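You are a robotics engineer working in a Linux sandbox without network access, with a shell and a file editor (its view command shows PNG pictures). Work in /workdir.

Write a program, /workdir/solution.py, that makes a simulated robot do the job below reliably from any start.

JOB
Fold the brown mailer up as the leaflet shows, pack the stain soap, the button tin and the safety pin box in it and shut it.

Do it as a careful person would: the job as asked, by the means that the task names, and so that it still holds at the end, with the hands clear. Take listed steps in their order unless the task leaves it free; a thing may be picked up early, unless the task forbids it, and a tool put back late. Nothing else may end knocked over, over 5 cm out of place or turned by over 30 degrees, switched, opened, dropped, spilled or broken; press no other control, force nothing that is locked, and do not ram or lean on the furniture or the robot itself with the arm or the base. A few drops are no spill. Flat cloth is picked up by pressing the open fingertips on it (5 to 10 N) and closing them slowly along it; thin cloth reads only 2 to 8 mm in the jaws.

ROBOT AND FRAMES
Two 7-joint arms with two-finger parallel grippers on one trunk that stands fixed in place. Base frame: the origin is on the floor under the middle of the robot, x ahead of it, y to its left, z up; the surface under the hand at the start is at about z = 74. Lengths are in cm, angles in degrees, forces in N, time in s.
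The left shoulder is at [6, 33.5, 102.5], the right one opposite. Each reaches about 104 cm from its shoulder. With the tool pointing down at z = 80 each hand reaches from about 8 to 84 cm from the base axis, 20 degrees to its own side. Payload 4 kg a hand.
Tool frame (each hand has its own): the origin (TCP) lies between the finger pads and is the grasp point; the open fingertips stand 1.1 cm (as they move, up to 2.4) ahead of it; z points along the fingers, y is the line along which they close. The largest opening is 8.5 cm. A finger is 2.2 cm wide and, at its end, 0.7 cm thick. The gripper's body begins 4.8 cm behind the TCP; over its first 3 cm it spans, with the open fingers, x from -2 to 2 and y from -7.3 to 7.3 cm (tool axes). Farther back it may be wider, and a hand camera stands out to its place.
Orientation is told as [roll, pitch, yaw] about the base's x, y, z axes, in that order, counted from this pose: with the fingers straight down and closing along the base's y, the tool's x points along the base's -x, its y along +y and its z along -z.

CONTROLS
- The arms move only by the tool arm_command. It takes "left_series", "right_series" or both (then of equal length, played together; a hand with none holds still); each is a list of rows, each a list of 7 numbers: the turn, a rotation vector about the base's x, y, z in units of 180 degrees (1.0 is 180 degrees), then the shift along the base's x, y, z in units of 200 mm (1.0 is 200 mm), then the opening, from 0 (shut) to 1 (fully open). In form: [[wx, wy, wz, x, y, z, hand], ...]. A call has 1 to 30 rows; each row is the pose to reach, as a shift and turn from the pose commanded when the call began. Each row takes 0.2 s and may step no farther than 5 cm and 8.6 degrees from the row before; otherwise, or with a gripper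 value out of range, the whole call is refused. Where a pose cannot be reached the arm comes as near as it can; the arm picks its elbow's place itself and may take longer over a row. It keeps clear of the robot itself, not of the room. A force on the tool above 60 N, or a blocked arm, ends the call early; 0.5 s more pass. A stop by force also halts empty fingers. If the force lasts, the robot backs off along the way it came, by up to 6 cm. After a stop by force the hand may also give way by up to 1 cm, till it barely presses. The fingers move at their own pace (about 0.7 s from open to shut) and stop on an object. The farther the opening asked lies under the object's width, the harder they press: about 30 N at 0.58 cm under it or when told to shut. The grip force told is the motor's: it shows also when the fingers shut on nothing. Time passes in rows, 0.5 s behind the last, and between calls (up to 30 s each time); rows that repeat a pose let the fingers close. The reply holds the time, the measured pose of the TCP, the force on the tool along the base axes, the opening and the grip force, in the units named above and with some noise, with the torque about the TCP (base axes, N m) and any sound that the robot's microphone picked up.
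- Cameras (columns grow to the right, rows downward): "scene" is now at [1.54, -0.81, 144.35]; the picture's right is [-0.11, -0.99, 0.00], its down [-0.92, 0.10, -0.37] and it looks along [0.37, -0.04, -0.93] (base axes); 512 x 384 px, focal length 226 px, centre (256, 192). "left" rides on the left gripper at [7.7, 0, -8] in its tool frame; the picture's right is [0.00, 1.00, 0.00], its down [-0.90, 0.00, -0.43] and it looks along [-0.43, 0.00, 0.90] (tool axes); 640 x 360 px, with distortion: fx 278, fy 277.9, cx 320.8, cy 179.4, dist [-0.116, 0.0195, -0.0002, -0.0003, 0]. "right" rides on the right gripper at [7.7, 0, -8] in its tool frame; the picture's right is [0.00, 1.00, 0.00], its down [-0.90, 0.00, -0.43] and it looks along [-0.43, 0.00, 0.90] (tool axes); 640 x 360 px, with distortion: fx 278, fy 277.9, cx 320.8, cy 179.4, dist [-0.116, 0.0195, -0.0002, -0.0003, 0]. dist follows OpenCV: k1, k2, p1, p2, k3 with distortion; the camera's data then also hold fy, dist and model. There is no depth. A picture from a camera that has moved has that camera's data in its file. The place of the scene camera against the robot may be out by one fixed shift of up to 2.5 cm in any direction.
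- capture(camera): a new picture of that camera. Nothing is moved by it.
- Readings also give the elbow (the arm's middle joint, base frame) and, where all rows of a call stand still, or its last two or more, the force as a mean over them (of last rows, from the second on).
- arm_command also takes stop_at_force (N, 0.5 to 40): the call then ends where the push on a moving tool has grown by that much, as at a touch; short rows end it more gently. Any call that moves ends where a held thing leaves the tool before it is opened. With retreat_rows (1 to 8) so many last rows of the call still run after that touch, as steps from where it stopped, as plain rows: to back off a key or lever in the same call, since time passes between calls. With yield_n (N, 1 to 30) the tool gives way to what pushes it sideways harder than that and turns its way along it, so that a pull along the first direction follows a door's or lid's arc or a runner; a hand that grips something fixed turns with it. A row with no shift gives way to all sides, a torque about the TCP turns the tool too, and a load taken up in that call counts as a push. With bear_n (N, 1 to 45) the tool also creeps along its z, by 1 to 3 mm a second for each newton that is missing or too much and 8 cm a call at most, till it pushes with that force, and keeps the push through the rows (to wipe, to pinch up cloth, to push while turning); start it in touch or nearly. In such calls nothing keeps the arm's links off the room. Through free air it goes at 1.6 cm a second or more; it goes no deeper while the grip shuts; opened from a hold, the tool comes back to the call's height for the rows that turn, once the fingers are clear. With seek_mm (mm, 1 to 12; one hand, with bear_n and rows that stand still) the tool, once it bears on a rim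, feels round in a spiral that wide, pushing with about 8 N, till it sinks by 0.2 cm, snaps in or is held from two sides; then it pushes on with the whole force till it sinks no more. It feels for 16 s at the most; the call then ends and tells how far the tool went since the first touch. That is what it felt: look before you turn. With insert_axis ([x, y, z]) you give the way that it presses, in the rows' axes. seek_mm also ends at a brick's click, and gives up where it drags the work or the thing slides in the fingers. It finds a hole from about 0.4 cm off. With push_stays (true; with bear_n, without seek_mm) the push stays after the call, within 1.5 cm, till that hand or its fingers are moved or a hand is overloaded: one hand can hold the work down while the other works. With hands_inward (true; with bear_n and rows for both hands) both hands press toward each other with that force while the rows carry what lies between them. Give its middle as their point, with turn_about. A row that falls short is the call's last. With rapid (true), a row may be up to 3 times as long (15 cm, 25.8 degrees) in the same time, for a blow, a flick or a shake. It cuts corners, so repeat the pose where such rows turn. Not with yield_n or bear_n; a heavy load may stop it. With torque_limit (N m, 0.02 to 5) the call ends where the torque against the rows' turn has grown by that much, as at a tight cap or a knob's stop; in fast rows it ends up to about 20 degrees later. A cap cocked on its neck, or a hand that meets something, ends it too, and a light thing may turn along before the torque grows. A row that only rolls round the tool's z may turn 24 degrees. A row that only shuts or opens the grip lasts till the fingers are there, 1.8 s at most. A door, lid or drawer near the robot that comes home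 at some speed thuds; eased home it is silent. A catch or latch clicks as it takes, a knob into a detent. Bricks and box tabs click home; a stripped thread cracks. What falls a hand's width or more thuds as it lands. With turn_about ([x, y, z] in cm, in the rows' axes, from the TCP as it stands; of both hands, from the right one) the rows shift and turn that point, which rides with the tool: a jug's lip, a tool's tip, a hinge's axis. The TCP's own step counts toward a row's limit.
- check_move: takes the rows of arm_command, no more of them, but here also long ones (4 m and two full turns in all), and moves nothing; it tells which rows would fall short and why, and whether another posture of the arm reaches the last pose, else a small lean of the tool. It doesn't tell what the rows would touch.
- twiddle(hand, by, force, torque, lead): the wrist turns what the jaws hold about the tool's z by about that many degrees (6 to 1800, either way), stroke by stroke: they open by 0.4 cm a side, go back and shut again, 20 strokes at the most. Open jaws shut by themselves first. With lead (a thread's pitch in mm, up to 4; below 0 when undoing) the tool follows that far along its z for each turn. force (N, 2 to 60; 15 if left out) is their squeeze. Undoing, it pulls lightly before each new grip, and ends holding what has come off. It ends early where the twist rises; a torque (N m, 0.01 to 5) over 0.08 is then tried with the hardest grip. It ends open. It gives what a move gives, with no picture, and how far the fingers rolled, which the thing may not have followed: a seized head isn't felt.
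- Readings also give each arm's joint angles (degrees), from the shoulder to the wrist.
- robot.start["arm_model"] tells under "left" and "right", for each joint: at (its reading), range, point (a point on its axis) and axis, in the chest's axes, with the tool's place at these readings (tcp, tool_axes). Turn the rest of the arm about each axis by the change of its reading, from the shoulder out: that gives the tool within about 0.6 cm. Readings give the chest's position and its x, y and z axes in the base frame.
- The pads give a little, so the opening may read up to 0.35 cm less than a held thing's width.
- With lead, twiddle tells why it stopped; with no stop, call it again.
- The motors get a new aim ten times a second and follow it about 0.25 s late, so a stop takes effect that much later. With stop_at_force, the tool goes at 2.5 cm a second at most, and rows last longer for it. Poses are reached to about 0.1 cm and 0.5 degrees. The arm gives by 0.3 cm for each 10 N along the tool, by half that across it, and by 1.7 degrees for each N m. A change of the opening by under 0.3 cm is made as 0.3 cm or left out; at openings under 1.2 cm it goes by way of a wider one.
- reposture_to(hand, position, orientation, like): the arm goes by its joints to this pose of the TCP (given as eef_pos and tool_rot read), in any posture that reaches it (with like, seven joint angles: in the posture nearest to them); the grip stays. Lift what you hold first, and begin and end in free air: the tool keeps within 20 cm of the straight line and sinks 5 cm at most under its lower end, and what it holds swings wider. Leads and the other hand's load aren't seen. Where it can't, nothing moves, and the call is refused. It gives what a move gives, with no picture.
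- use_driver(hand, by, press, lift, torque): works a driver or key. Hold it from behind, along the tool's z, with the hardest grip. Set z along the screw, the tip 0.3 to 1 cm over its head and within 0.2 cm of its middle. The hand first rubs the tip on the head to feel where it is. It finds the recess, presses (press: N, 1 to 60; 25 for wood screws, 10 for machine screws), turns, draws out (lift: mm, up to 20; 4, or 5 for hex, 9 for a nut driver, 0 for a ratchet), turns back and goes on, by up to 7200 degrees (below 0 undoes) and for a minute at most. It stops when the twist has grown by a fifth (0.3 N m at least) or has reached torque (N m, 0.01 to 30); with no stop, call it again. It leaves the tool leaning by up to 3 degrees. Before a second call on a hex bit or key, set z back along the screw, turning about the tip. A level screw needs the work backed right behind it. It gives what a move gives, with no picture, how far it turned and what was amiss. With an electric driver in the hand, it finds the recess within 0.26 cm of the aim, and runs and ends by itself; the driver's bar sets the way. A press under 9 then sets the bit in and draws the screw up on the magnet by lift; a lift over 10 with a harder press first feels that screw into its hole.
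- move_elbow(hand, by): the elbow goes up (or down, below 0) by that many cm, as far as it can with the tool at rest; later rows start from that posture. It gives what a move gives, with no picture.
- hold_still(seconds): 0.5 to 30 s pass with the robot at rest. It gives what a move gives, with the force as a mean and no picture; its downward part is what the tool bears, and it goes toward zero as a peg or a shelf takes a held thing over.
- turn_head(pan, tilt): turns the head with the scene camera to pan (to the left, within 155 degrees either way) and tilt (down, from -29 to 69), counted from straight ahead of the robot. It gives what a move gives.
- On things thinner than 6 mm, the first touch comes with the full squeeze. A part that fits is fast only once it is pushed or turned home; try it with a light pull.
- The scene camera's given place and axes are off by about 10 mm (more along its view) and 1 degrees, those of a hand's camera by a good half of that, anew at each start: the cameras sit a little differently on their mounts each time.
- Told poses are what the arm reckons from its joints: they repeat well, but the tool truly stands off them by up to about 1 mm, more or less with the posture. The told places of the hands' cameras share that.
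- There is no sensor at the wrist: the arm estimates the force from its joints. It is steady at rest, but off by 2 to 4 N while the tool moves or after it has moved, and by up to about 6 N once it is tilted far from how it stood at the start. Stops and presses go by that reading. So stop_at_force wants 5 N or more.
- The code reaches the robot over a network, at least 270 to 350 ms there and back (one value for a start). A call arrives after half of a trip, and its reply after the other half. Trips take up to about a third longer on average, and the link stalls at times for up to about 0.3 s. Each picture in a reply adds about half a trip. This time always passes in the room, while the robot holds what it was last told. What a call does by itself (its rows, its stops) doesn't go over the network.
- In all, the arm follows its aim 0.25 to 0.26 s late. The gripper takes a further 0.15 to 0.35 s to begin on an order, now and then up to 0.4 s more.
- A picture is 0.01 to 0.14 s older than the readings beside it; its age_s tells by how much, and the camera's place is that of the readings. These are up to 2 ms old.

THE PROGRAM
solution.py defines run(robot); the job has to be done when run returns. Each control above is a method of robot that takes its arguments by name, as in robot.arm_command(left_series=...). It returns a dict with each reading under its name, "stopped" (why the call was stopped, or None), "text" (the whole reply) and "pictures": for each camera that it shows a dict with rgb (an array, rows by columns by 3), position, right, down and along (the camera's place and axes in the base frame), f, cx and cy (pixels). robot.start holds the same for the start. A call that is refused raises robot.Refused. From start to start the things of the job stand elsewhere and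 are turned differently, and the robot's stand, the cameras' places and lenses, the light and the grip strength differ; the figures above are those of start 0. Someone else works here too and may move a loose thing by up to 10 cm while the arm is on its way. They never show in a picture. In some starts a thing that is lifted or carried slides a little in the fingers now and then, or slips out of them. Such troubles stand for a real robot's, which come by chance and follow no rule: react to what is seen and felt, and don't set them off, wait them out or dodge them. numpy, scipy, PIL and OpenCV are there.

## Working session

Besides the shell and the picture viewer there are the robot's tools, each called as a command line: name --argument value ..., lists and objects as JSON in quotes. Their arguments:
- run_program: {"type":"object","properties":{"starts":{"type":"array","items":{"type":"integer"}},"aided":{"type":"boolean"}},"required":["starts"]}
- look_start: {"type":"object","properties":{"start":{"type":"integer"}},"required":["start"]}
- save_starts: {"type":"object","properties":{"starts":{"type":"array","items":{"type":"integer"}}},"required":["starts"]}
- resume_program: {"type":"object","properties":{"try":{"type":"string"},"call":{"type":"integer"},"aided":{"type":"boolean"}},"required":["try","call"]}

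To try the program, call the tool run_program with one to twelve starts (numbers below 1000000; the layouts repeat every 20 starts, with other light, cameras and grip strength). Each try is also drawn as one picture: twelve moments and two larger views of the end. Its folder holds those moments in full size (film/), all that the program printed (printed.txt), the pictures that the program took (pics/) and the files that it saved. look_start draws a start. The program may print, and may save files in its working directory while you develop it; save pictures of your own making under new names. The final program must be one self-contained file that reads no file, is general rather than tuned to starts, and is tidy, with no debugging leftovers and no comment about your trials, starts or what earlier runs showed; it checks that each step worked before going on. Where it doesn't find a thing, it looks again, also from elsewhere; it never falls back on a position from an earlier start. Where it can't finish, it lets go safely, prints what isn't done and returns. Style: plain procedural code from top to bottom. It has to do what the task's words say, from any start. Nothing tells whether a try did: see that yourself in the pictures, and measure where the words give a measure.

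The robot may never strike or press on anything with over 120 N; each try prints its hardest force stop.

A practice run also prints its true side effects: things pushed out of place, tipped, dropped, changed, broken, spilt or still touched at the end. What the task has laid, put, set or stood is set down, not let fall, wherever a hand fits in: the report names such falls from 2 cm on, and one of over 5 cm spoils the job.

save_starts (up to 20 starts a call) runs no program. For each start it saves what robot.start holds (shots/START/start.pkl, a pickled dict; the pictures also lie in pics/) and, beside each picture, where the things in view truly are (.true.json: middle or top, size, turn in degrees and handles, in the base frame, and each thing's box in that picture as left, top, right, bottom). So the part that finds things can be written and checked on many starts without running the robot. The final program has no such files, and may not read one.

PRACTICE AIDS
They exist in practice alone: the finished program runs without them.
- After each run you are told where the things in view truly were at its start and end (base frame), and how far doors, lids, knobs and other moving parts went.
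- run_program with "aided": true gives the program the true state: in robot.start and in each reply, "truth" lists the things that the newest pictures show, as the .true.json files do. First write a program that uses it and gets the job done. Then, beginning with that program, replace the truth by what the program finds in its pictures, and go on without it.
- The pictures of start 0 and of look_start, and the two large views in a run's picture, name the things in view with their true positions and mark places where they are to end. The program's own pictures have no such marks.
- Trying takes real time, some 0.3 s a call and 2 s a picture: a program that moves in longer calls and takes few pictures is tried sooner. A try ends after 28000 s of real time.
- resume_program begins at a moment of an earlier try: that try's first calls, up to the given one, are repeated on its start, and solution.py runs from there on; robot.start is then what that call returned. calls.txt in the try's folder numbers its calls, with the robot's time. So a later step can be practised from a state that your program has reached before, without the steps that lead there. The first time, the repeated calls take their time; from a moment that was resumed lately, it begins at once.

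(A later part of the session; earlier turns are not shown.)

```bash
cd /workdir && cat dev/lib.py && cat dev/lib2.py
```

```text
import numpy as np, cv2, pickle, json
from scipy.spatial.transform import Rotation as Rot
np.set_printoptions(precision=2, suppress=True, linewidth=200)
R0 = np.diag([-1., 1., -1.])
HANDS = ('left', 'right')
S = {}
class Halt(Exception): pass
def A(*a): return np.array(a, float)
def unit(v): v = np.asarray(v, float); return v / np.linalg.norm(v)
def rot_of(rpy): return Rot.from_euler('xyz', rpy, degrees=True).as_matrix() @ R0
def rpy_of(R): return Rot.from_matrix(R @ R0).as_euler('xyz', degrees=True)
def turn(axis, deg): return Rot.from_rotvec(unit(axis) * np.radians(deg)).as_matrix()
def frame(z, x):
    z = unit(z); x = unit(np.asarray(x, float) - z * np.dot(x, z)); return np.column_stack([x, np.cross(z, x), z])
def measured(h):
    r = S['last']; return np.array(r[h + '_eef_pos'], float), rot_of(r[h + '_tool_rot'])
def begin(robot):
    S['robot'] = robot; S['last'] = robot.start; S['n'] = 0
    for h in HANDS:
        p, R = measured(h); S[h] = [p, R, min(1, robot.start[h + '_gripper_width'] / 8.5)]
    S['truth'] = {}
    note(robot.start)
def note(r):
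    if h_ok(r): S['last'] = r
    for t in r.get('truth') or []: S['truth'][t['name'].replace('brown mailer ', '')] = t
    return r
def h_ok(r): return 'left_eef_pos' in r
def split(R, h):
    z = -R[:, 2]; ax = np.cross([0, 0, 1], z); n = np.linalg.norm(ax)
    tilt = ax / n * np.arctan2(n, z[2]) if n > 1e-9 else np.zeros(3)
    Y = Rot.from_rotvec(-tilt).as_matrix() @ R @ R0; yaw = np.degrees(np.arctan2(Y[1, 0], Y[0, 0]))
    low = -75 if h == 'left' else -285
    return np.r_[np.degrees(tilt[:2]), (yaw - low) % 360 + low]
def join(q): return Rot.from_rotvec([q[0], q[1], 0], degrees=True).as_matrix() @ turn([0, 0, 1], q[2]) @ R0
def steps(a, b, speed, spin, h):
    d = np.linalg.norm(b[0] - a[0]); q = split(b[1], h) - split(a[1], h); w = np.linalg.norm(q[:2]) + abs(q[2]) if np.linalg.norm(q[:2]) > 5 else np.linalg.norm(q) * 1.02
    return max(1, int(np.ceil(max(d / speed, w / spin) - 1e-6)))
def between(a, b, t, h):
    return [a[0] + (b[0] - a[0]) * t, join(split(a[1], h) * (1 - t) + split(b[1], h) * t), b[2]]
def move(left=None, right=None, speed=4., spin=8., **kw):
    """left/right: list of (p,R,open) waypoints (None keeps)."""
    ways = {h: w for h, w in (('left', left), ('right', right)) if w}
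    cur = {h: list(S[h]) for h in ways}; rows = {h: [] for h in ways}
    for i in range(max(len(w) for w in ways.values())):
        nxt = {}
        for h, w in ways.items():
            g = w[min(i, len(w) - 1)]; g = list(g) + [None] * (3 - len(g))
            nxt[h] = [c if x is None else x for x, c in zip(g, cur[h])]
        n = max(steps(cur[h], nxt[h], speed, spin, h) for h in ways)
        for h in ways: rows[h] += [between(cur[h], nxt[h], (k + 1) / n, h) for k in range(n)]
        cur = nxt
    n = len(next(iter(rows.values()))); i = 0
    while i < n:
        args = {}
        for h in ways:
            args[h + '_series'] = [[float(x) for x in (*(Rot.from_matrix(R @ S[h][1].T).as_rotvec() / np.pi), *((p - S[h][0]) / 20), np.clip(o, 0, 1))] for p, R, o in rows[h][i:i + 30]]
        r = note(S['robot'].arm_command(**args, **kw))
        for h in ways: S[h] = rows[h][i:i + 30][-1]
        if r['stopped'] or 'bear_n' in kw:
            for h in ways: S[h] = [*measured(h), S[h][2]]
        if r['stopped'] and 'left the tool' in r['stopped'] and not S.get('carry'):
            k = i + int(r['stopped'].split('row ')[1].split()[0]) - 1
            return move(**{h: rows[h][k:] for h in ways}, speed=4.9, spin=8.5, **kw)
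        if r['stopped']:
            if 'as much as was asked' not in r['stopped']: print('STOP', r['stopped']); raise Halt()
            break
        i += 30
    for h in ways:
        e = np.linalg.norm(measured(h)[0] - S[h][0]); w = np.degrees(Rot.from_matrix(measured(h)[1] @ S[h][1].T).magnitude())
        if e > 1.3 or w > 3: print('SHORT', h, round(e, 1), round(w, 1), r[h + '_joint angles'], [l for l in r['text'].split('\n') if not l.startswith(('left_', 'right_', 'time', 'chest', 'head', 'left j', 'right j'))])
    return r
def shot(cam, name=None):
    r = note(S['robot'].capture(camera=cam)); p = r['pictures'][cam]
    if name: pickle.dump(p, open(name + '.pkl', 'wb')); cv2.imwrite(name + '.png', p['rgb'][..., ::-1])
    return p
CAM_P = A(7.7, 0, -8); CAM_R = np.column_stack([A(0, 1, 0), unit([-.903, 0, -.43]), unit([-.43, 0, .903])])
def cam_pose(eye, target, down):
    z = unit(np.array(target, float) - eye); y = unit(np.array(down, float) - z * np.dot(down, z)); C = np.column_stack([np.cross(y, z), y, z])
    R = C @ CAM_R.T
    return np.array(eye, float) - R @ CAM_P, R
def show(tag=''):
    r = S['last']
    print(tag, 't', r['time_s'], *[f"| {h[0]} {r[h+'_eef_pos']} {r[h+'_tool_rot']} F{r[h+'_wrist_force']} w{r[h+'_gripper_width']} err{np.linalg.norm(measured(h)[0]-S[h][0]):.2f}" for h in HANDS])
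def run(robot):
    begin(robot)
    try: main(robot)
    except Halt: pass
TIP = 2.37
def set_box():
    t = S['truth']['brown mailer']; S['c'] = A(t['centre'][0], t['centre'][1], 74.0); S['B'] = turn([0, 0, 1], t['yaw'] + 90)
def W(u, v, z): return S['c'] + S['B'] @ A(u, v, z)
def ori(roll=0, pitch=0, yaw=0, spin=0): return S['B'] @ rot_of([roll, pitch, yaw]) @ turn([0, 0, 1], -spin)
def lean(tu=0, tv=0, yaw=0): return S['B'] @ join([-tv, tu, yaw])
def reach(o): return float(np.interp(o, [0, .2, .35, .5, .65, .8, 1], [2.37, 2.36, 2.29, 2.15, 1.95, 1.68, 1.1]))
def at(u, v, z, R, o=0, off=(0, 0, 0)):
    return [W(u, v, z) - R @ (A(0, 0, reach(o)) + A(*off)), R, o]
def sd(a): return np.sin(np.radians(a))
def cd(a): return np.cos(np.radians(a))
def go(h, way, **kw): return move(**{h: way}, **kw)
def hold(h, u, v, R, o, push=.9):
    go(h, [at(u, v, 1.6, R, o)])
    go(h, [at(u, v, -.6, R, o)], speed=.25, stop_at_force=6)
    go(h, [[S[h][0] - A(0, 0, push), R, o]] * 2)
def rise(h, dz): go(h, [[S[h][0] + A(0, 0, dz), None, None]])
def draw(h, d): go(h, [[S[h][0] - S[h][1][:, 2] * d, None, None]])
def tip(h):
    p, R = measured(h); return S['B'].T @ (p + R[:, 2] * reach(S[h][2]) - S['c'])
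def force(h): return S['B'].T @ np.array(S['last'][h + '_wrist_force'])
SH = {'front wall': 'F', 'back wall': 'B', 'lid': 'LID', 'tuck flap': 'T'}
for a_ in ('left', 'right'):
    for b_, c_ in (('front ear', 'fe'), ('back ear', 'be'), ('outer wall', 'o'), ('wall top', 't'), ('inner wall', 'i'), ('lid wing', 'w')): SH[a_ + ' ' + b_] = a_[0].upper() + c_
def ang(tag, *cams):
    S['truth'] = {}
    for c in cams: shot(c)
    T = S['truth']; s = ' '.join(f"{SH[k]}={T[k]['now']:.0f}" for k in SH if k in T and abs(T[k]['now']) >= .5)
    m = T.get('brown mailer')
    if m: s += f" box{S['B'].T @ (A(*m['centre']) - S['c'])} y{m['yaw']} tilt{m['tilt']}"
    if S.get('q'): s += ' q' + str(np.round(S['last']['left_joint angles']).astype(int)) + str(np.round(S['last']['right_joint angles']).astype(int))
    print(f"{tag}: {s} | L{tip('left')} F{force('left').round(0)} R{tip('right')} F{force('right').round(0)}")
def chain(lengths, angles, side=0):
    p = A(0, .15); t = 0
    for l, a in zip(lengths, angles): t += a; p = p + l * A(cd(t), sd(t))
    return p + side * A(sd(t), -cd(t))
def aim(a, x): return S['B'] @ frame(-np.array(a, float), x)
def touch(P, n, R, o=0):
    d = R.T @ S['B'] @ -unit(n)
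    return at(*P, R, o, A(1.05 * np.clip(d[0] * 8, -1, 1), (.65 + o * 4.25) * np.clip(d[1] * 8, -1, 1), 0))
def tilted(az, tilt, cam=1):
    """wrist leans toward azimuth az (0=+u, 90=+v); tips level; cam=1: camera on the side of the lean, -1: opposite"""
    d = A(cd(az), sd(az), 0)
    return aim(d * sd(tilt) + A(0, 0, cd(tilt)), cam * d)
def tips(u, v, z, R, o):
    d = R.T @ A(0, 0, -1)
    return at(u, v, z, R, o, A(1.05 * np.clip(d[0] * 8, -1, 1), 0, 0))
def press(h, u, v, R, o, depth=1.0):
    go(h, [tips(u, v, 1.3, R, o)]); go(h, [tips(u, v, .3 - depth, R, o)], speed=.5)
def sym(P): return P+[(u,-v) for u,v in P[::-1]]
WING=[(12.1,8.2),(12.9,10.2),(14.0,11.8),(15.3,13.0),(16.7,13.6),(20.4,13.6),(22.3,8.2)]
EAR=[(5.95,8.95),(5.95,14.2),(10.2,14.2),(11.5,11.7),(11.7,8.95)]
PAN={'base':(None,None,None,sym([(-5.65,9.3),(5.65,9.3)])),
'F':('base',(-5.65,0),(0,1,0),sym([(-11.9,8.9),(-5.65,8.9)])),
'B':('base',(5.65,0),(0,-1,0),sym([(5.65,8.9),(11.95,8.9)])),
'L':('B',(11.95,0),(0,-1,0),sym([(11.95,8.2),(22.9,8.2)])),
'T':('L',(22.9,0),(0,-1,0),sym([(22.9,7.75),(26.6,7.75),(28,7.15),(28.6,5.75)]))}
for n,s in (('L',1),('R',-1)):
    m=lambda P,k=1:[(k*u,s*v) for u,v in P]
    PAN[n+'fe']=('F',(0,s*8.95),(s,0,0),m(EAR,-1)); PAN[n+'be']=('B',(0,s*8.95),(s,0,0),m(EAR))
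    PAN[n+'w']=('L',(0,s*8.2),(s,0,0),m(WING))
    PAN[n+'o']=('base',(0,s*9.3),(s,0,0),m([(-5.85,9.3),(-5.85,15.65),(5.85,15.65),(5.85,9.3)]))
    PAN[n+'t']=(n+'o',(0,s*15.65),(s,0,0),m([(-5.45,15.65),(-5.45,16.3),(5.45,16.3),(5.45,15.65)]))
    PAN[n+'i']=(n+'t',(0,s*16.3),(s,0,0),m([(-5.4,16.3),(-5.2,22.45),(-4,22.45),(-4,22.8),(-2,22.8),(-2,22.45),(2,22.45),(2,22.8),(4,22.8),(4,22.45),(5.2,22.45),(5.4,16.3)]))
def frames(ang):
    F={}
    for n,(par,piv,ax,P) in PAN.items():
        if par is None: F[n]=(np.eye(3),np.zeros(3)); continue
        R=turn(ax,ang.get(n,0)); p=A(*piv,.15); Rp,tp=F[par]; F[n]=(Rp@R,Rp@(p-R@p)+tp)
    return F
def spot(name, angles, u, v, gap=0):
    """place and outward normal of the underside point (u, v) of a panel"""
    R, t = frames(angles)[name]
    return R @ A(u, v, -gap) + t, R @ A(0, 0, -1)
```

```bash
cd /workdir && cat dev/st.py && cat dev/e8.py && cat dev/geo.py && cat mont.py && cat mk.sh
```

```text
def front_wall():
    RL = lean(28, 0, 180); RR = lean(-20, 0, 0)
    move(left=[at(1, 0, 14, RL, .8)], right=[at(-12, -15, 18, RR), at(-18, -2.5, 12, RR), at(-18, -2.5, 1, RR)])
    hold('left', 1, 0, RL, .8, .4)
    go('left', [[S['left'][0] - S['B'] @ A(2.5, 0, 0), None, None], [S['left'][0] - S['B'] @ A(2.5, 0, .5), None, None]], speed=.5); ang('hold', 'right')
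    set_box()
    def path(t):
        r, d = (6.25, 1.5) if t < 70 else (4.8, 0)
        return at(-5.65 - r * cd(t) - .15 * sd(t), -2.5, .15 + r * sd(t) - .15 * cd(t), RR, 0, (-1.05, 0, -d))
    go('right', [at(-15, -2.5, -1.5, RR)] + [path(t) for t in range(-5, 146, 5)] + [path(145)])
    go('right', [path(t) for t in range(140, 59, -10)] + [at(-11, -2.5, 10, RR)]); ang('front', 'right')
    move(left=[at(3, 3, 14, RL, .8), at(12, 8, 20, lean(0, 0, 180), 0)], right=[at(-8, -15, 16, lean(0, -20, -60), .6)])
def lid_lift():
    RR = lean(0, -30, -90); RL = lean(0, 0, 0)
    move(left=[at(20, 0, 15, RL), at(30.6,-4,8,RL),at(30.6,-4,1,RL)],right=[at(0,-4,12,RR,.6), at(6.5,-4,6,RR,.6),at(6.5,-4,2,RR,.6)]); go('right',[at(6.5,-4,-.4,RR,.6)],speed=.5)
    go('left', [at(30.6, -4, -.1, RL)]+[at(29.3, -4, -.15, RL)]*3, speed=.4); ang('touch')
    def path(s):
        p = chain([10.95, 5.65], A(1, .3) * s, .15); k = p - A(0, .15); p = p - unit(k) * .35
        return at(11.95+1.05 + p[0], -4, p[1] - .15, RL)
    go('left', [path(s) for s in np.arange(1, 26.1, 1.5)]); ang('up', 'right')
    go('left', [path(s) for s in np.arange(26,5,-3)]+[at(31,-4,1.5,RL)]); ang('released', 'right')
def back_wall():
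    RR = lean(-28, 0, 0); V = 0
    go('right', [at(-1, -10, 10, lean(0, -30, -60), .6), at(.5, 0, 10, RR, .6), at(.5, 0, 2.5, RR, .6)])
    go('right', [at(.5, 0, -.3, RR, .6)], speed=.5)
    RL = lean(0, 0, 0)
    go('left', [at(31, V, -.1, RL), at(29.5, V, -.1, RL)], speed=.5); ang('under', 'right')
    def edge(b):
        l = np.interp(b, [0, 15, 36, 64], [0, 3, 15, 5]); R = lean(l, 0, 0)
        a = A(b, np.interp(b, [0, 12, 36, 64], [9, 19, 28, 60]), 2 + .05 * b); th = a.sum()
        back = np.interp(th + l, [80, 100], [2.2, 0])
        p = chain([6.3, 10.95, 5.65 - (2.2 - back)], a, .1)
        return at(5.65 + p[0], V, p[1], R, 0, (1.15, 0, -back))
    for b0 in range(0, 64, 16):
        go('left', [edge(b) for b in np.arange(b0, b0 + 16.1, 2)]); ang(f'b{b0+16}', 'right')
    go('left', [edge(b) for b in range(60, 35, -4)] + [at(21, V, 17, RL), at(24, V, 20, RL)]); ang('rel', 'left', 'right')
    R1 = lean(5, 0, 180)
    go('left', [at(24, V, 20, R1), at(23.5, V, 5, R1)] + [at(u, V, z, lean(l, 0, 180)) for u, z, l in ((20, 4.5, 18), (17, 4, 25), (13.5, 3, 32))]); ang('in', 'right')
    def face(b):
        p = chain([5.2], [b], .15)
        return at(5.65 + p[0], V, p[1], lean(np.interp(b, [60, 140], [37, 20]), 0, 180), 0, (-1.05, 0, 0))
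    for a, b in ((30, 60), (60, 90), (90, 120), (120, 145)):
        go('left', [face(t) for t in np.linspace(a, b, 6)]); ang(f'{b}', 'right')
    go('left', [face(b) for b in range(140, 55, -10)]+[at(14, V, 4, lean(32, 0, 180))]); ang('rel', 'right')
def lid_push():
    RR = aim([.5, -.75, .43], [-.8, 0, .6]); RL = lean(-8, 0, 0)
    go('right', [at(.5, 0, 10, lean(-28, 0, 0), .6), at(0, -18, 14, lean(0, -30, 0)), at(15, -22, 12, RR), at(18, -16, 6, RR)])
    go('left', [at(20, 0, 26, lean(0, 0, 0), .6), at(-2.5, -3, 24, RL, .6)]); press('left', -2.5, -3, RL, .6)
    def lid(B, gap=0): return touch(*spot('L', dict(B=B, L=30), 15.95, -6.8, gap), RR)
    go('right', [lid(25, 1.5)] + [lid(t) for t in range(25, 101, 5)]); ang('lid', 'scene')
    go('right', [lid(t) for t in range(95, 34, -10)] + [at(15, -18, 9, RR), at(3, -24, 14, lean(0, -30, 0))]); ang('rel', 'scene')
def wall_push():
    RR = lean(-28, 0, 0); R1 = lean(5, 0, 180)
    go('left', [at(-2.5, -3, 27, lean(0, 0, 0), 0), at(24, 0, 27, R1), at(24, 0, 5, R1)])
    go('right', [at(-4, -15, 14, RR, .6), at(-1.5, 0, 12, RR, .6)]); press('right', -1.5, 0, RR, .6)
    def face(b): return touch(*spot('B', dict(B=b), 10.75, 0), lean(np.interp(b, [60, 140], [37, 25]), 0, 180))
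    go('left', [at(u, 0, z, lean(l, 0, 180)) for u, z, l in ((20, 4.5, 18), (17, 4, 25), (13.5, 3, 32))]); ang('in', 'scene')
    go('left', [face(t) for t in range(40, 147, 5)] + [face(147)] * 2); ang('over', 'scene')
    go('left', [face(b) for b in range(140, 55, -10)] + [at(17, 0, 4, lean(25, 0, 180)), at(24, 0, 5, R1), at(24, 0, 27, R1)]); ang('rel', 'scene')
def ears(s):
    h = 'left' if s > 0 else 'right'; n = 'L' if s > 0 else 'R'
    for k, nm in ((-1, n + 'fe'), (1, n + 'be')):
        R = lean(-5 * k, 45 * s, 125 * s)
        def pt(E, gap=0): return touch(*spot(nm, {'B': 73, 'F': 73, nm: E}, k * 7.8, s * 12.7, gap), R)
        go(h, [at(k * 10.5, s * 20, 10, R), at(k * 10.5, s * 18, 3, R), pt(0, 3)] + [pt(E) for E in range(0, 147, 7)] + [pt(147)]); ang(nm, 'scene')
        go(h, [pt(E) for E in range(140, 59, -20)] + [at(k * 3, s * 17, 4, R), at(k * 3, s * 20, 10, R)]); ang('rel', 'scene')
def side_angles(s, O, rho):
    n = 'L' if s > 0 else 'R'
    return {n + 'o': O, n + 't': rho / 2, n + 'i': rho / 2}
def side_lift(s, top=1.0):
    h = 'left' if s > 0 else 'right'; n = 'L' if s > 0 else 'R'; R = lean(0, 0, 90 * s)
    go(h, [at(0, s * 24.5, 12, R), at(0, s * 24.5, 1, R)])
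    go(h, [at(0, s * 24.5, -.1, R)] + [at(0, s * 23.2, -.15, R)] * 3, speed=.4); ang('touch', 'scene')
    def path(t):
        P = spot(n + 'i', side_angles(s, 14 * t, 60 * t), 0, s * 22.45, -.1)[0]
        P = P - unit(P - A(0, s * 9.3, .15)) * .3
        return at(0, P[1] + s * 1.05, P[2] - .25, R)
    for a, b in ((0, .33), (.33, .66), (.66, top)):
        go(h, [path(t) for t in np.linspace(a, b, 6)]); ang(f'lift {b}', 'scene')
    go(h, [path(t) for t in np.linspace(top, .4, 4)] + [at(0, s * 25, 3, R), at(0, s * 26, 8, R)]); ang('rel', 'scene')
def cap(s, yaw, U=0, tu=0):
    h = 'left' if s > 0 else 'right'; n = 'L' if s > 0 else 'R'
    def inner(P, l, w, side):
        R = S['B'] @ turn([0, 1, 0], tu) @ join([-s * l, 0, yaw]); y = R[:, 1] * np.sign(R[:, 1] @ S['B'] @ A(0, s, 0)); o = w / 8.5
        p, _, _ = at(*P, R, o); return [p + y * (w / 2 + side), R, o]
    def one(O, rho, d, l, w, side): return inner(spot(n + 'i', side_angles(s, O, rho), U, s * (16.3 + d))[0], l, w, side)
    def two(O, rho, d, r):
        a = side_angles(s, O, rho); I = spot(n + 'i', a, U, s * (16.3 + d))[0]; Q = spot(n + 'o', a, U, s * (9.3 + r))[0]; k = Q - I
        return inner(I, np.degrees(np.arctan2(-k[2], s * k[1])), np.linalg.norm(k), 0)
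    go(h, [inner(A(U, s * 25, 8), 48, 0, .65), inner(A(U, s * 23, 1.4), 48, 0, .65), inner(A(U, s * 20.3, 1.4), 48, 0, .65)]); ang('under', 'scene')
    go(h, [inner(A(U, s * 18.9, 3.8), 48, 0, .65), one(22, 46, 3.5, 48, 0, .65), one(35, 60, 3.7, 45, 2, .65)], speed=1); ang('35 60', 'scene')
    go(h, [one(50, 80, 4, 35, 5, .65), one(50, 80, 4, 35, 5, .65)], speed=1); ang('50 80', 'scene')
    go(h, [one(58, 90, 4.1, 32, 6.5, .3), one(65, 100, 4.3, 30, 7, 0)], speed=1); ang('65 100', 'scene')
    for k in ((75, 108, 4.5, 3.4), (86, 115, 4.5, 3), (90, 140, 4.5, 2.2), (90, 165, 4.5, 2), (90, 180, 4.5, 2)):
        g = two(*k); r = go(h, [g, g, g], speed=1); ang(f'{k} w{r[h + "_gripper_width"]} f{r[h + "_gripper_force"]}', 'scene')
        if 'sound' in r['text'] or 'click' in r['text']: print(r['text'][-300:])
    r = go(h, [[None, None, 0]] * 4); ang(f'shut w{r[h + "_gripper_width"]} f{r[h + "_gripper_force"]}', 'scene'); print(r['text'][-300:])
    go(h, [[None, None, .3]] * 3); draw(h, 10); ang('open', 'scene')
def main(robot):
    set_box()
    RL = lean(-3, 10, 270)
    go('left', [at(-2.5, 5, 14, lean(0, 0, 200), .25), at(-.5, 6, 14, RL, .25)]); press('left', -.5, 5.5, RL, .25)
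    side_lift(-1); cap(-1, 0)
    draw('left', 12); ang('free', 'scene', 'left', 'right')
import numpy as np, cv2
from scipy.spatial.transform import Rotation as Rot
exec(open('dev/lib.py').read()); exec(open('dev/lib2.py').read())
S['c']=A(0,0,0); S['B']=np.eye(3)
PTS={}
for n,(_,_,_,P) in PAN.items():
    P=np.array(P,np.float32); g=np.mgrid[P[:,0].min():P[:,0].max():.3,P[:,1].min():P[:,1].max():.3].reshape(2,-1).T
    g=[q for q in g if cv2.pointPolygonTest(P,(float(q[0]),float(q[1])),False)>=0]
    for a,b in zip(P,np.roll(P,-1,0)): g+=list(np.linspace(a,b,int(np.linalg.norm(b-a)/.15)+2))
    PTS[n]=np.c_[np.array(g),np.full(len(g),.15)]
def cloud(ang):
    F=frames(ang); return {n:PTS[n]@F[n][0].T+F[n][1] for n in PAN}
def boxd(Q,lo,hi):
    d=np.maximum(np.array(lo)-Q,Q-np.array(hi)); return np.linalg.norm(np.maximum(d,0),axis=1)+np.minimum(d.max(1),0)
def polyd(Q,P):
    P=np.array(P,float); a=P; b=np.roll(P,-1,0); e=b-a; w=Q[:,None]-a; t=np.clip((w*e).sum(2)/(e*e).sum(1),0,1); d=np.linalg.norm(w-t[...,None]*e,axis=2).min(1)
    c=e[:,0]*w[...,1]-e[:,1]*w[...,0]; return np.where((c>=0).all(1)|(c<=0).all(1),-d,d)
def prism(Q,P,hx):
    d=np.c_[polyd(np.c_[abs(Q[:,1]),Q[:,2]],P),abs(Q[:,0])-hx]; return np.linalg.norm(np.maximum(d,0),axis=1)+np.minimum(d.max(1),0)
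def parts(X,pose):
    p,R,o=pose; Q=(X-p)@R; Q[:,2]=2.37-Q[:,2]; w=o*4.25; s=2.37-reach(o); r=np.hypot(Q[:,0],Q[:,1])
    ky=np.interp(o,[0,.5,1],[6.3,6.8,7.0]); ks=np.interp(o,[0,.5,1],[8.7,10,11.2])
    cyl=lambda rad,a,b:(lambda d:np.linalg.norm(np.maximum(d,0),axis=1)+np.minimum(d.max(1),0))(np.c_[r-rad,np.maximum(a-Q[:,2],Q[:,2]-b)])
    return {'pad':prism(Q,[(w,s),(w+.65,s),(w+.9,s+.6),(w,s+.6)],1.05),'finger':prism(Q,[(w,s+.6),(w+.9,s+.6),(w+3.05,s+4.4),(w+3.05,s+5.4),(w,s+4.4)],1.25),
     'link':prism(Q,[(w,s+4.4),(w+3.05,s+4.8),(ky,ks),(3.5,11.5),(1,10)],1.9),'palm':boxd(Q,(-2,-3,7.15),(2,3,11)),'body':cyl(3.8,10.4,16),'cam':boxd(Q,(3,-1.7,10.7),(9.7,1.7,14)),
     'box':boxd(Q,(-5.5,-2.5,10.7),(-3,2.5,14.4)),'bar':boxd(Q,(3,-4.7,16),(7.8,4.7,19.5)),'wrist':cyl(4.7,16,36)}
TABLE=np.c_[np.mgrid[-40:50:.7,-50:50:.7].reshape(2,-1).T,np.zeros(129*143)]
def clear(pose,ang,lim=1.,tag='',table=True):
    C=cloud(ang); out=[]
    if table: C['table']=TABLE
    for n,X in C.items():
        for k,d in parts(X,pose).items():
            if d.min()<lim+(0 if n!='table' else 1.5*(k not in('pad','finger'))): out.append((round(d.min()-(.15 if n!='table' else 0),1),k,n))
    wr=pose[0]-pose[1][:,2]*31
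    print(tag,'wrist',wr.round(0),' '.join(f'{k}-{n}:{d}' for d,k,n in sorted(out)))
import sys,cv2,glob,numpy as np
run=sorted(glob.glob('runs/*'))[-1] if sys.argv[1]=='-' else glob.glob(f'runs/{sys.argv[1]}*')[0]
fs=[]
for a in sys.argv[2:] or ['pics/*.png']:
    fs+=[f for f in sorted(glob.glob(f'{run}/{a}')) if '/pics/000_' not in f]
ims=[]
for f in fs:
    a=cv2.imread(f)
    if 'left' in f or 'right' in f: a=a[::-1,::-1]
    s=min(640/a.shape[1],400/a.shape[0]) if len(fs)<=9 else min(480/a.shape[1],300/a.shape[0])
    a=cv2.resize(a,None,fx=s,fy=s,interpolation=cv2.INTER_AREA); cv2.putText(a,f.split('/')[-1][:-4],(4,16),0,.55,(0,0,255),2); ims.append(a)
H=max(a.shape[0] for a in ims); Wd=max(a.shape[1] for a in ims); n=(2 if len(ims)<=4 else 3) if len(ims)<=9 else 4; n=min(n,len(ims))
o=np.zeros((H*((len(ims)+n-1)//n),Wd*n,3),np.uint8)
for i,a in enumerate(ims): o[i//n*H:i//n*H+a.shape[0],i%n*Wd:i%n*Wd+a.shape[1]]=a
cv2.imwrite('v/m.png',o); print(run,len(ims))
#!/bin/sh
cat dev/lib.py "$@" > solution.py; python3 -m py_compile solution.py
```

resume_program --try "021_start15" --call 94 --aided true

```text
start 15: the program ran to its end; ended at 282 s after 42 calls; force stops 0; side effects: none; picture: runs/022_start15/film.png
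truly, at the start (base frame, cm): brown mailer middle [37.6, 12.8, 74.1], turned -92.0 degrees; stain soap middle [50.4, -28.5, 75.7], turned -97.0 degrees; brown mailer inside top [38.0, 12.8, 74.3], turned -92.0 degrees; button tin middle [41.5, -26.8, 75.7], turned -101.0 degrees; safety pin box middle [58.7, -30.2, 75.7], turned -106.0 degrees; brown mailer back wall middle [46.4, 12.6, 74.1], turned to -0.0 degrees (shut 90.0, open 0.0); brown mailer right back ear middle [46.0, 1.1, 74.1], turned to 0.0 degrees (shut 90.0, open 0.0); brown mailer right outer wall middle [37.3, 0.3, 74.1], turned to -0.0 degrees (shut 90.0, open 0.0); brown mailer lid middle [55.1, 12.4, 74.1], turned to -0.0 degrees (shut 90.0, open 0.0); brown mailer right lid wing middle [54.8, 1.8, 74.1], turned to 0.0 degrees (shut 90.0, open 0.0); goods board middle [50.4, -28.5, 74.4], turned -101.0 degrees; brown mailer right wall top middle [37.2, -3.2, 74.1], turned to 0.0 degrees (shut 90.0, open 0.0); brown mailer right inner wall middle [37.1, -6.6, 74.1], turned to 0.0 degrees (shut 90.0, open 0.0); brown mailer left back ear middle [46.6, 24.1, 74.1], turned to 0.0 degrees (shut 90.0, open 0.0); brown mailer front wall middle [28.8, 13.1, 74.1], turned to 0.0 degrees (shut 90.0, open 0.0); brown mailer right front ear middle [28.6, 1.6, 74.1], turned to -0.0 degrees (shut 90.0, open 0.0)
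truly, at the end (base frame, cm): brown mailer middle [43.1, 13.1, 74.1], turned -90.0 degrees; stain soap middle [50.4, -28.5, 75.7], turned -97.0 degrees; brown mailer inside top [43.5, 13.1, 74.3], turned -90.0 degrees; button tin middle [41.5, -26.8, 75.7], turned -101.0 degrees; safety pin box middle [58.7, -30.2, 75.7], turned -106.0 degrees; brown mailer right inner wall middle [43.2, 2.8, 82.0], turned to 48.5 degrees (shut 90.0, open 0.0); brown mailer right wall top middle [43.2, 0.3, 79.8], turned to 36.2 degrees (shut 90.0, open 0.0); brown mailer left front ear middle [38.7, 22.6, 77.8], turned to 78.5 degrees (shut 90.0, open 0.0); brown mailer right front ear middle [38.8, 3.5, 77.8], turned to 76.2 degrees (shut 90.0, open 0.0); brown mailer right back ear middle [47.9, 3.6, 77.9], turned to 77.6 degrees (shut 90.0, open 0.0); brown mailer right outer wall middle [43.2, 2.0, 76.8], turned to 56.6 degrees (shut 90.0, open 0.0); brown mailer right lid wing middle [54.3, 2.7, 84.7], turned to 0.0 degrees (shut 90.0, open 0.0); brown mailer left back ear middle [47.9, 22.8, 77.9], turned to 73.8 degrees (shut 90.0, open 0.0); brown mailer lid middle [54.2, 13.2, 84.6], turned to -3.3 degrees (shut 90.0, open 0.0); brown mailer left lid wing middle [54.1, 23.7, 84.6], turned to -0.0 degrees (shut 90.0, open 0.0); brown mailer front wall middle [36.4, 13.1, 77.1], turned to 69.7 degrees (shut 90.0, open 0.0)
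truly, parts that move: brown mailer back wall turns from 90 (shut) to 0 (open) degrees: -0 at the start, -0 to 68.5 on the way, 64.1 at the end; brown mailer right back ear turns from 90 (shut) to 0 (open) degrees: 0 at the start, -0.9 to 142.4 on the way, 77.6 at the end; brown mailer right outer wall turns from 90 (shut) to 0 (open) degrees: -0 at the start, -0 to 100.6 on the way, 56.6 at the end; brown mailer lid turns from 90 (shut) to 0 (open) degrees: -0 at the start, -4 to -0 on the way, -3.3 at the end; brown mailer right lid wing turns from 90 (shut) to 0 (open) degrees: 0 at the start, 0 to 0 on the way, 0 at the end; brown mailer right wall top turns from 90 (shut) to 0 (open) degrees: 0 at the start, 0 to 71.8 on the way, 36.2 at the end; brown mailer right inner wall turns from 90 (shut) to 0 (open) degrees: 0 at the start, 0 to 86.5 on the way, 48.5 at the end; brown mailer left back ear turns from 90 (shut) to 0 (open) degrees: 0 at the start, -0.9 to 140.8 on the way, 73.8 at the end
 2. -3. -1.]
50 80: F=67 B=65 Lfe=79 Lbe=74 Rfe=76 Rbe=78 Ro=54 Rt=56 Ri=13 box[ 0.1 -0.   0.1] y-90.0 tilt0 | L[-0.6   4.44  0.45] F[-4.  0. 27.] R[ -0.03 -13.55   7.07] F[ 2. -1.  1.]
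65 100: F=67 B=64 Lfe=79 Lbe=74 Rfe=83 Rbe=82 Ro=76 Rt=72 Ri=11 box[ 0.1 -0.   0.1] y-90.0 tilt0 | L[-0.6   4.44  0.45] F[-4.  0. 26.] R[  0.02 -10.64   6.06] F[ 1. -3.  1.]
(75, 108, 4.5, 3.4) w5.48 f1.5: F=67 B=64 Lfe=79 Lbe=74 Rfe=99 Rbe=96 Ro=88 Rt=63 Ri=28 box[ 0.1 -0.   0.1] y-90.0 tilt0 | L[-0.6   4.44  0.45] F[-4.  1. 27.] R[ 0.03 -8.18  5.25] F[1. 2. 4.]
(86, 115, 4.5, 3) w5.25 f2.9: F=70 B=64 Lfe=79 Lbe=74 Rfe=123 Rbe=114 Ro=99 Rt=51 Ri=47 box[ 0.1 -0.   0.1] y-90.0 tilt0 | L[-0.59  4.44  0.45] F[-4.  0. 27.] R[ 0.01 -7.23  4.71] F[ 1. -2.  7.]
SHORT right 2.1 2.6 [5.6, 55.8, -57.1, 98.5, 51.8, 40.6, 100.0] []
(90, 140, 4.5, 2.2) w4.19 f9.5: F=70 B=65 Lfe=79 Lbe=74 Rfe=128 Rbe=115 Ro=101 Rt=39 Ri=64 box[ 0.1 -0.   0.1] y-90.0 tilt0 | L[-0.59  4.44  0.45] F[-3.  0. 26.] R[ 0.05 -6.85  4.93] F[-2. -2. 33.]
SHORT right 3.4 3.9 [14.3, 55.3, -54.2, 89.9, 48.8, 54.0, 99.8] []
(90, 165, 4.5, 2) w3.7 f33.8: F=70 B=65 Lfe=79 Lbe=74 Rfe=127 Rbe=114 Ro=100 Rt=34 Ri=71 box[ 0.1 -0.   0.1] y-90.0 tilt0 | L[-0.59  4.44  0.45] F[-4.  0. 26.] R[ 0.05 -6.73  5.22] F[-3.  5. 45.]
SHORT right 4.0 4.9 [24.2, 57.1, -49.9, 79.0, 47.0, 68.8, 100.4] []
(90, 180, 4.5, 2) w3.37 f33.7: F=71 B=65 Lfe=79 Lbe=74 Rfe=126 Rbe=113 Ro=100 Rt=29 Ri=77 box[ 0.1 -0.   0.1] y-90.0 tilt0 | L[-0.59  4.43  0.45] F[-3. -0. 26.] R[ 0.06 -6.79  5.57] F[-5. 11. 50.]
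SHORT right 4.0 4.5 [24.4, 57.1, -49.8, 78.7, 47.0, 69.2, 100.4] []
shut w3.27 f34.3: F=71 B=65 Lfe=79 Lbe=74 Rfe=124 Rbe=112 Ro=99 Rt=25 Ri=82 box[ 0.1 -0.1  0.1] y-90.0 tilt0 | L[-0.58  4.42  0.45] F[-3. -0. 26.] R[ 0.07 -6.88  5.59] F[-5. 10. 51.]
oint angles: [24.4, 57.1, -49.8, 78.7, 47.0, 69.2, 100.4]
right_elbow: [38.3, -19.2, 125.7]
right joints allow a turn about the tool's z of: [350.0, -80.0]
chest position: [-0.15, 0.01, 102.48]
chest axes: [[1.0, 0.0, 0.0013], [0.0, 1.0, 0.0001], [-0.0013, -0.0001, 1.0]]
head pan, tilt: [-7.1, 58.3]
SHORT right 4.0 4.1 [24.6, 57.2, -49.6, 78.5, 46.9, 69.6, 100.5] []
open: F=70 B=64 Lfe=78 Lbe=74 Rfe=76 Rbe=78 Ro=57 Rt=36 Ri=48 box[ 0.2 -0.2  0.1] y-90.0 tilt0 | L[-0.38  4.35  0.55] F[ 1. -1.  6.] R[-0.03 -7.48 12.01] F[ 0.  0. -2.]
free: F=70 LID=-3 Lfe=78 Lbe=74 Rfe=76 Rbe=78 Ro=57 Rt=36 Ri=48 box[ 0.2 -0.2  0.1] y-90.0 tilt0 | L[-1.11  6.44 12.28] F[-1. -1. -1.] R[-0.03 -7.48 11.97] F[ 1.  0. -1.]
```

```bash
cd /workdir && head -20 runs/022_start15/printed.txt | cut -c1-250
```

```text
touch: F=67 B=65 Lfe=79 Lbe=74 Rfe=76 Rbe=78 box[0.  0.  0.1] y-89.0 tilt0 | L[-0.63  4.44  0.46] F[-4.  1. 28.] R[ -0.04 -23.56   0.01] F[ 1. -8.  5.]
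lift 0.33: F=67 B=65 Lfe=79 Lbe=74 Rfe=76 Rbe=78 Ro=3 Rt=10 Ri=10 box[ 0.1 -0.   0.1] y-89.0 tilt0 | L[-0.63  4.44  0.46] F[-4.  1. 28.] R[ -0.04 -23.05   2.95] F[ 2. -7. -2.]
lift 0.66: F=67 B=65 Lfe=79 Lbe=74 Rfe=76 Rbe=78 Ro=4 Rt=32 Ri=16 box[ 0.1 -0.   0.1] y-89.0 tilt0 | L[-0.62  4.45  0.46] F[-4.  1. 28.] R[ -0.04 -21.16   5.67] F[ 2. -4. -0.]
lift 1.0: F=67 B=65 Lfe=79 Lbe=74 Rfe=76 Rbe=78 Ro=10 Rt=52 Ri=15 box[ 0.1 -0.   0.1] y-89.0 tilt0 | L[-0.61  4.45  0.46] F[-4.  1. 28.] R[ -0.06 -18.54   7.6 ] F[ 2. -2. -1.]
rel: F=67 B=65 LID=-3 Lfe=79 Lbe=74 Rfe=76 Rt=24 Ri=4 box[ 0.1 -0.   0.1] y-89.0 tilt0 | L[-0.61  4.45  0.46] F[-4.  1. 28.] R[ -0.09 -26.08   8.02] F[ 1.  0. -0.]
under: F=67 B=65 Lfe=79 Lbe=74 Rfe=76 Rbe=78 Ro=1 Rt=24 Ri=4 box[ 0.1 -0.   0.1] y-90.0 tilt0 | L[-0.61  4.45  0.46] F[-4.  0. 28.] R[ -0.12 -20.71   0.92] F[ 1. -0.  1.]
35 60: F=67 B=65 Lfe=79 Lbe=74 Rfe=76 Rbe=78 Ro=36 Rt=44 Ri=11 box[ 0.1 -0.   0.1] y-90.0 tilt0 | L[-0.61  4.44  0.45] F[-4.  1. 28.] R[ -0.02 -15.8    7.01] F[ 2. -3. -1.]
50 80: F=67 B=65 Lfe=79 Lbe=74 Rfe=76 Rbe=78 Ro=54 Rt=56 Ri=13 box[ 0.1 -0.   0.1] y-90.0 tilt0 | L[-0.6   4.44  0.45] F[-4.  0. 27.] R[ -0.03 -13.55   7.07] F[ 2. -1.  1.]
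65 100: F=67 B=64 Lfe=79 Lbe=74 Rfe=83 Rbe=82 Ro=76 Rt=72 Ri=11 box[ 0.1 -0.   0.1] y-90.0 tilt0 | L[-0.6   4.44  0.45] F[-4.  0. 26.] R[  0.02 -10.64   6.06] F[ 1. -3.  1.]
(75, 108, 4.5, 3.4) w5.48 f1.5: F=67 B=64 Lfe=79 Lbe=74 Rfe=99 Rbe=96 Ro=88 Rt=63 Ri=28 box[ 0.1 -0.   0.1] y-90.0 tilt0 | L[-0.6   4.44  0.45] F[-4.  1. 27.] R[ 0.03 -8.18  5.25] F[1. 2. 4.]
(86, 115, 4.5, 3) w5.25 f2.9: F=70 B=64 Lfe=79 Lbe=74 Rfe=123 Rbe=114 Ro=99 Rt=51 Ri=47 box[ 0.1 -0.   0.1] y-90.0 tilt0 | L[-0.59  4.44  0.45] F[-4.  0. 27.] R[ 0.01 -7.23  4.71] F[ 1. -2.  7.]
SHORT right 2.1 2.6 [5.6, 55.8, -57.1, 98.5, 51.8, 40.6, 100.0] []
(90, 140, 4.5, 2.2) w4.19 f9.5: F=70 B=65 Lfe=79 Lbe=74 Rfe=128 Rbe=115 Ro=101 Rt=39 Ri=64 box[ 0.1 -0.   0.1] y-90.0 tilt0 | L[-0.59  4.44  0.45] F[-3.  0. 26.] R[ 0.05 -6.85  4.93] F[-2. -2. 33.]
SHORT right 3.4 3.9 [14.3, 55.3, -54.2, 89.9, 48.8, 54.0, 99.8] []
(90, 165, 4.5, 2) w3.7 f33.8: F=70 B=65 Lfe=79 Lbe=74 Rfe=127 Rbe=114 Ro=100 Rt=34 Ri=71 box[ 0.1 -0.   0.1] y-90.0 tilt0 | L[-0.59  4.44  0.45] F[-4.  0. 26.] R[ 0.05 -6.73  5.22] F[-3.  5. 45.]
SHORT right 4.0 4.9 [24.2, 57.1, -49.9, 79.0, 47.0, 68.8, 100.4] []
(90, 180, 4.5, 2) w3.37 f33.7: F=71 B=65 Lfe=79 Lbe=74 Rfe=126 Rbe=113 Ro=100 Rt=29 Ri=77 box[ 0.1 -0.   0.1] y-90.0 tilt0 | L[-0.59  4.43  0.45] F[-3. -0. 26.] R[ 0.06 -6.79  5.57] F[-5. 11. 50.]
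SHORT right 4.0 4.5 [24.4, 57.1, -49.8, 78.7, 47.0, 69.2, 100.4] []
shut w3.27 f34.3: F=71 B=65 Lfe=79 Lbe=74 Rfe=124 Rbe=112 Ro=99 Rt=25 Ri=82 box[ 0.1 -0.1  0.1] y-90.0 tilt0 | L[-0.58  4.42  0.45] F[-3. -0. 26.] R[ 0.07 -6.88  5.59] F[-5. 10. 51.]
oint angles: [24.4, 57.1, -49.8, 78.7, 47.0, 69.2, 100.4]
```

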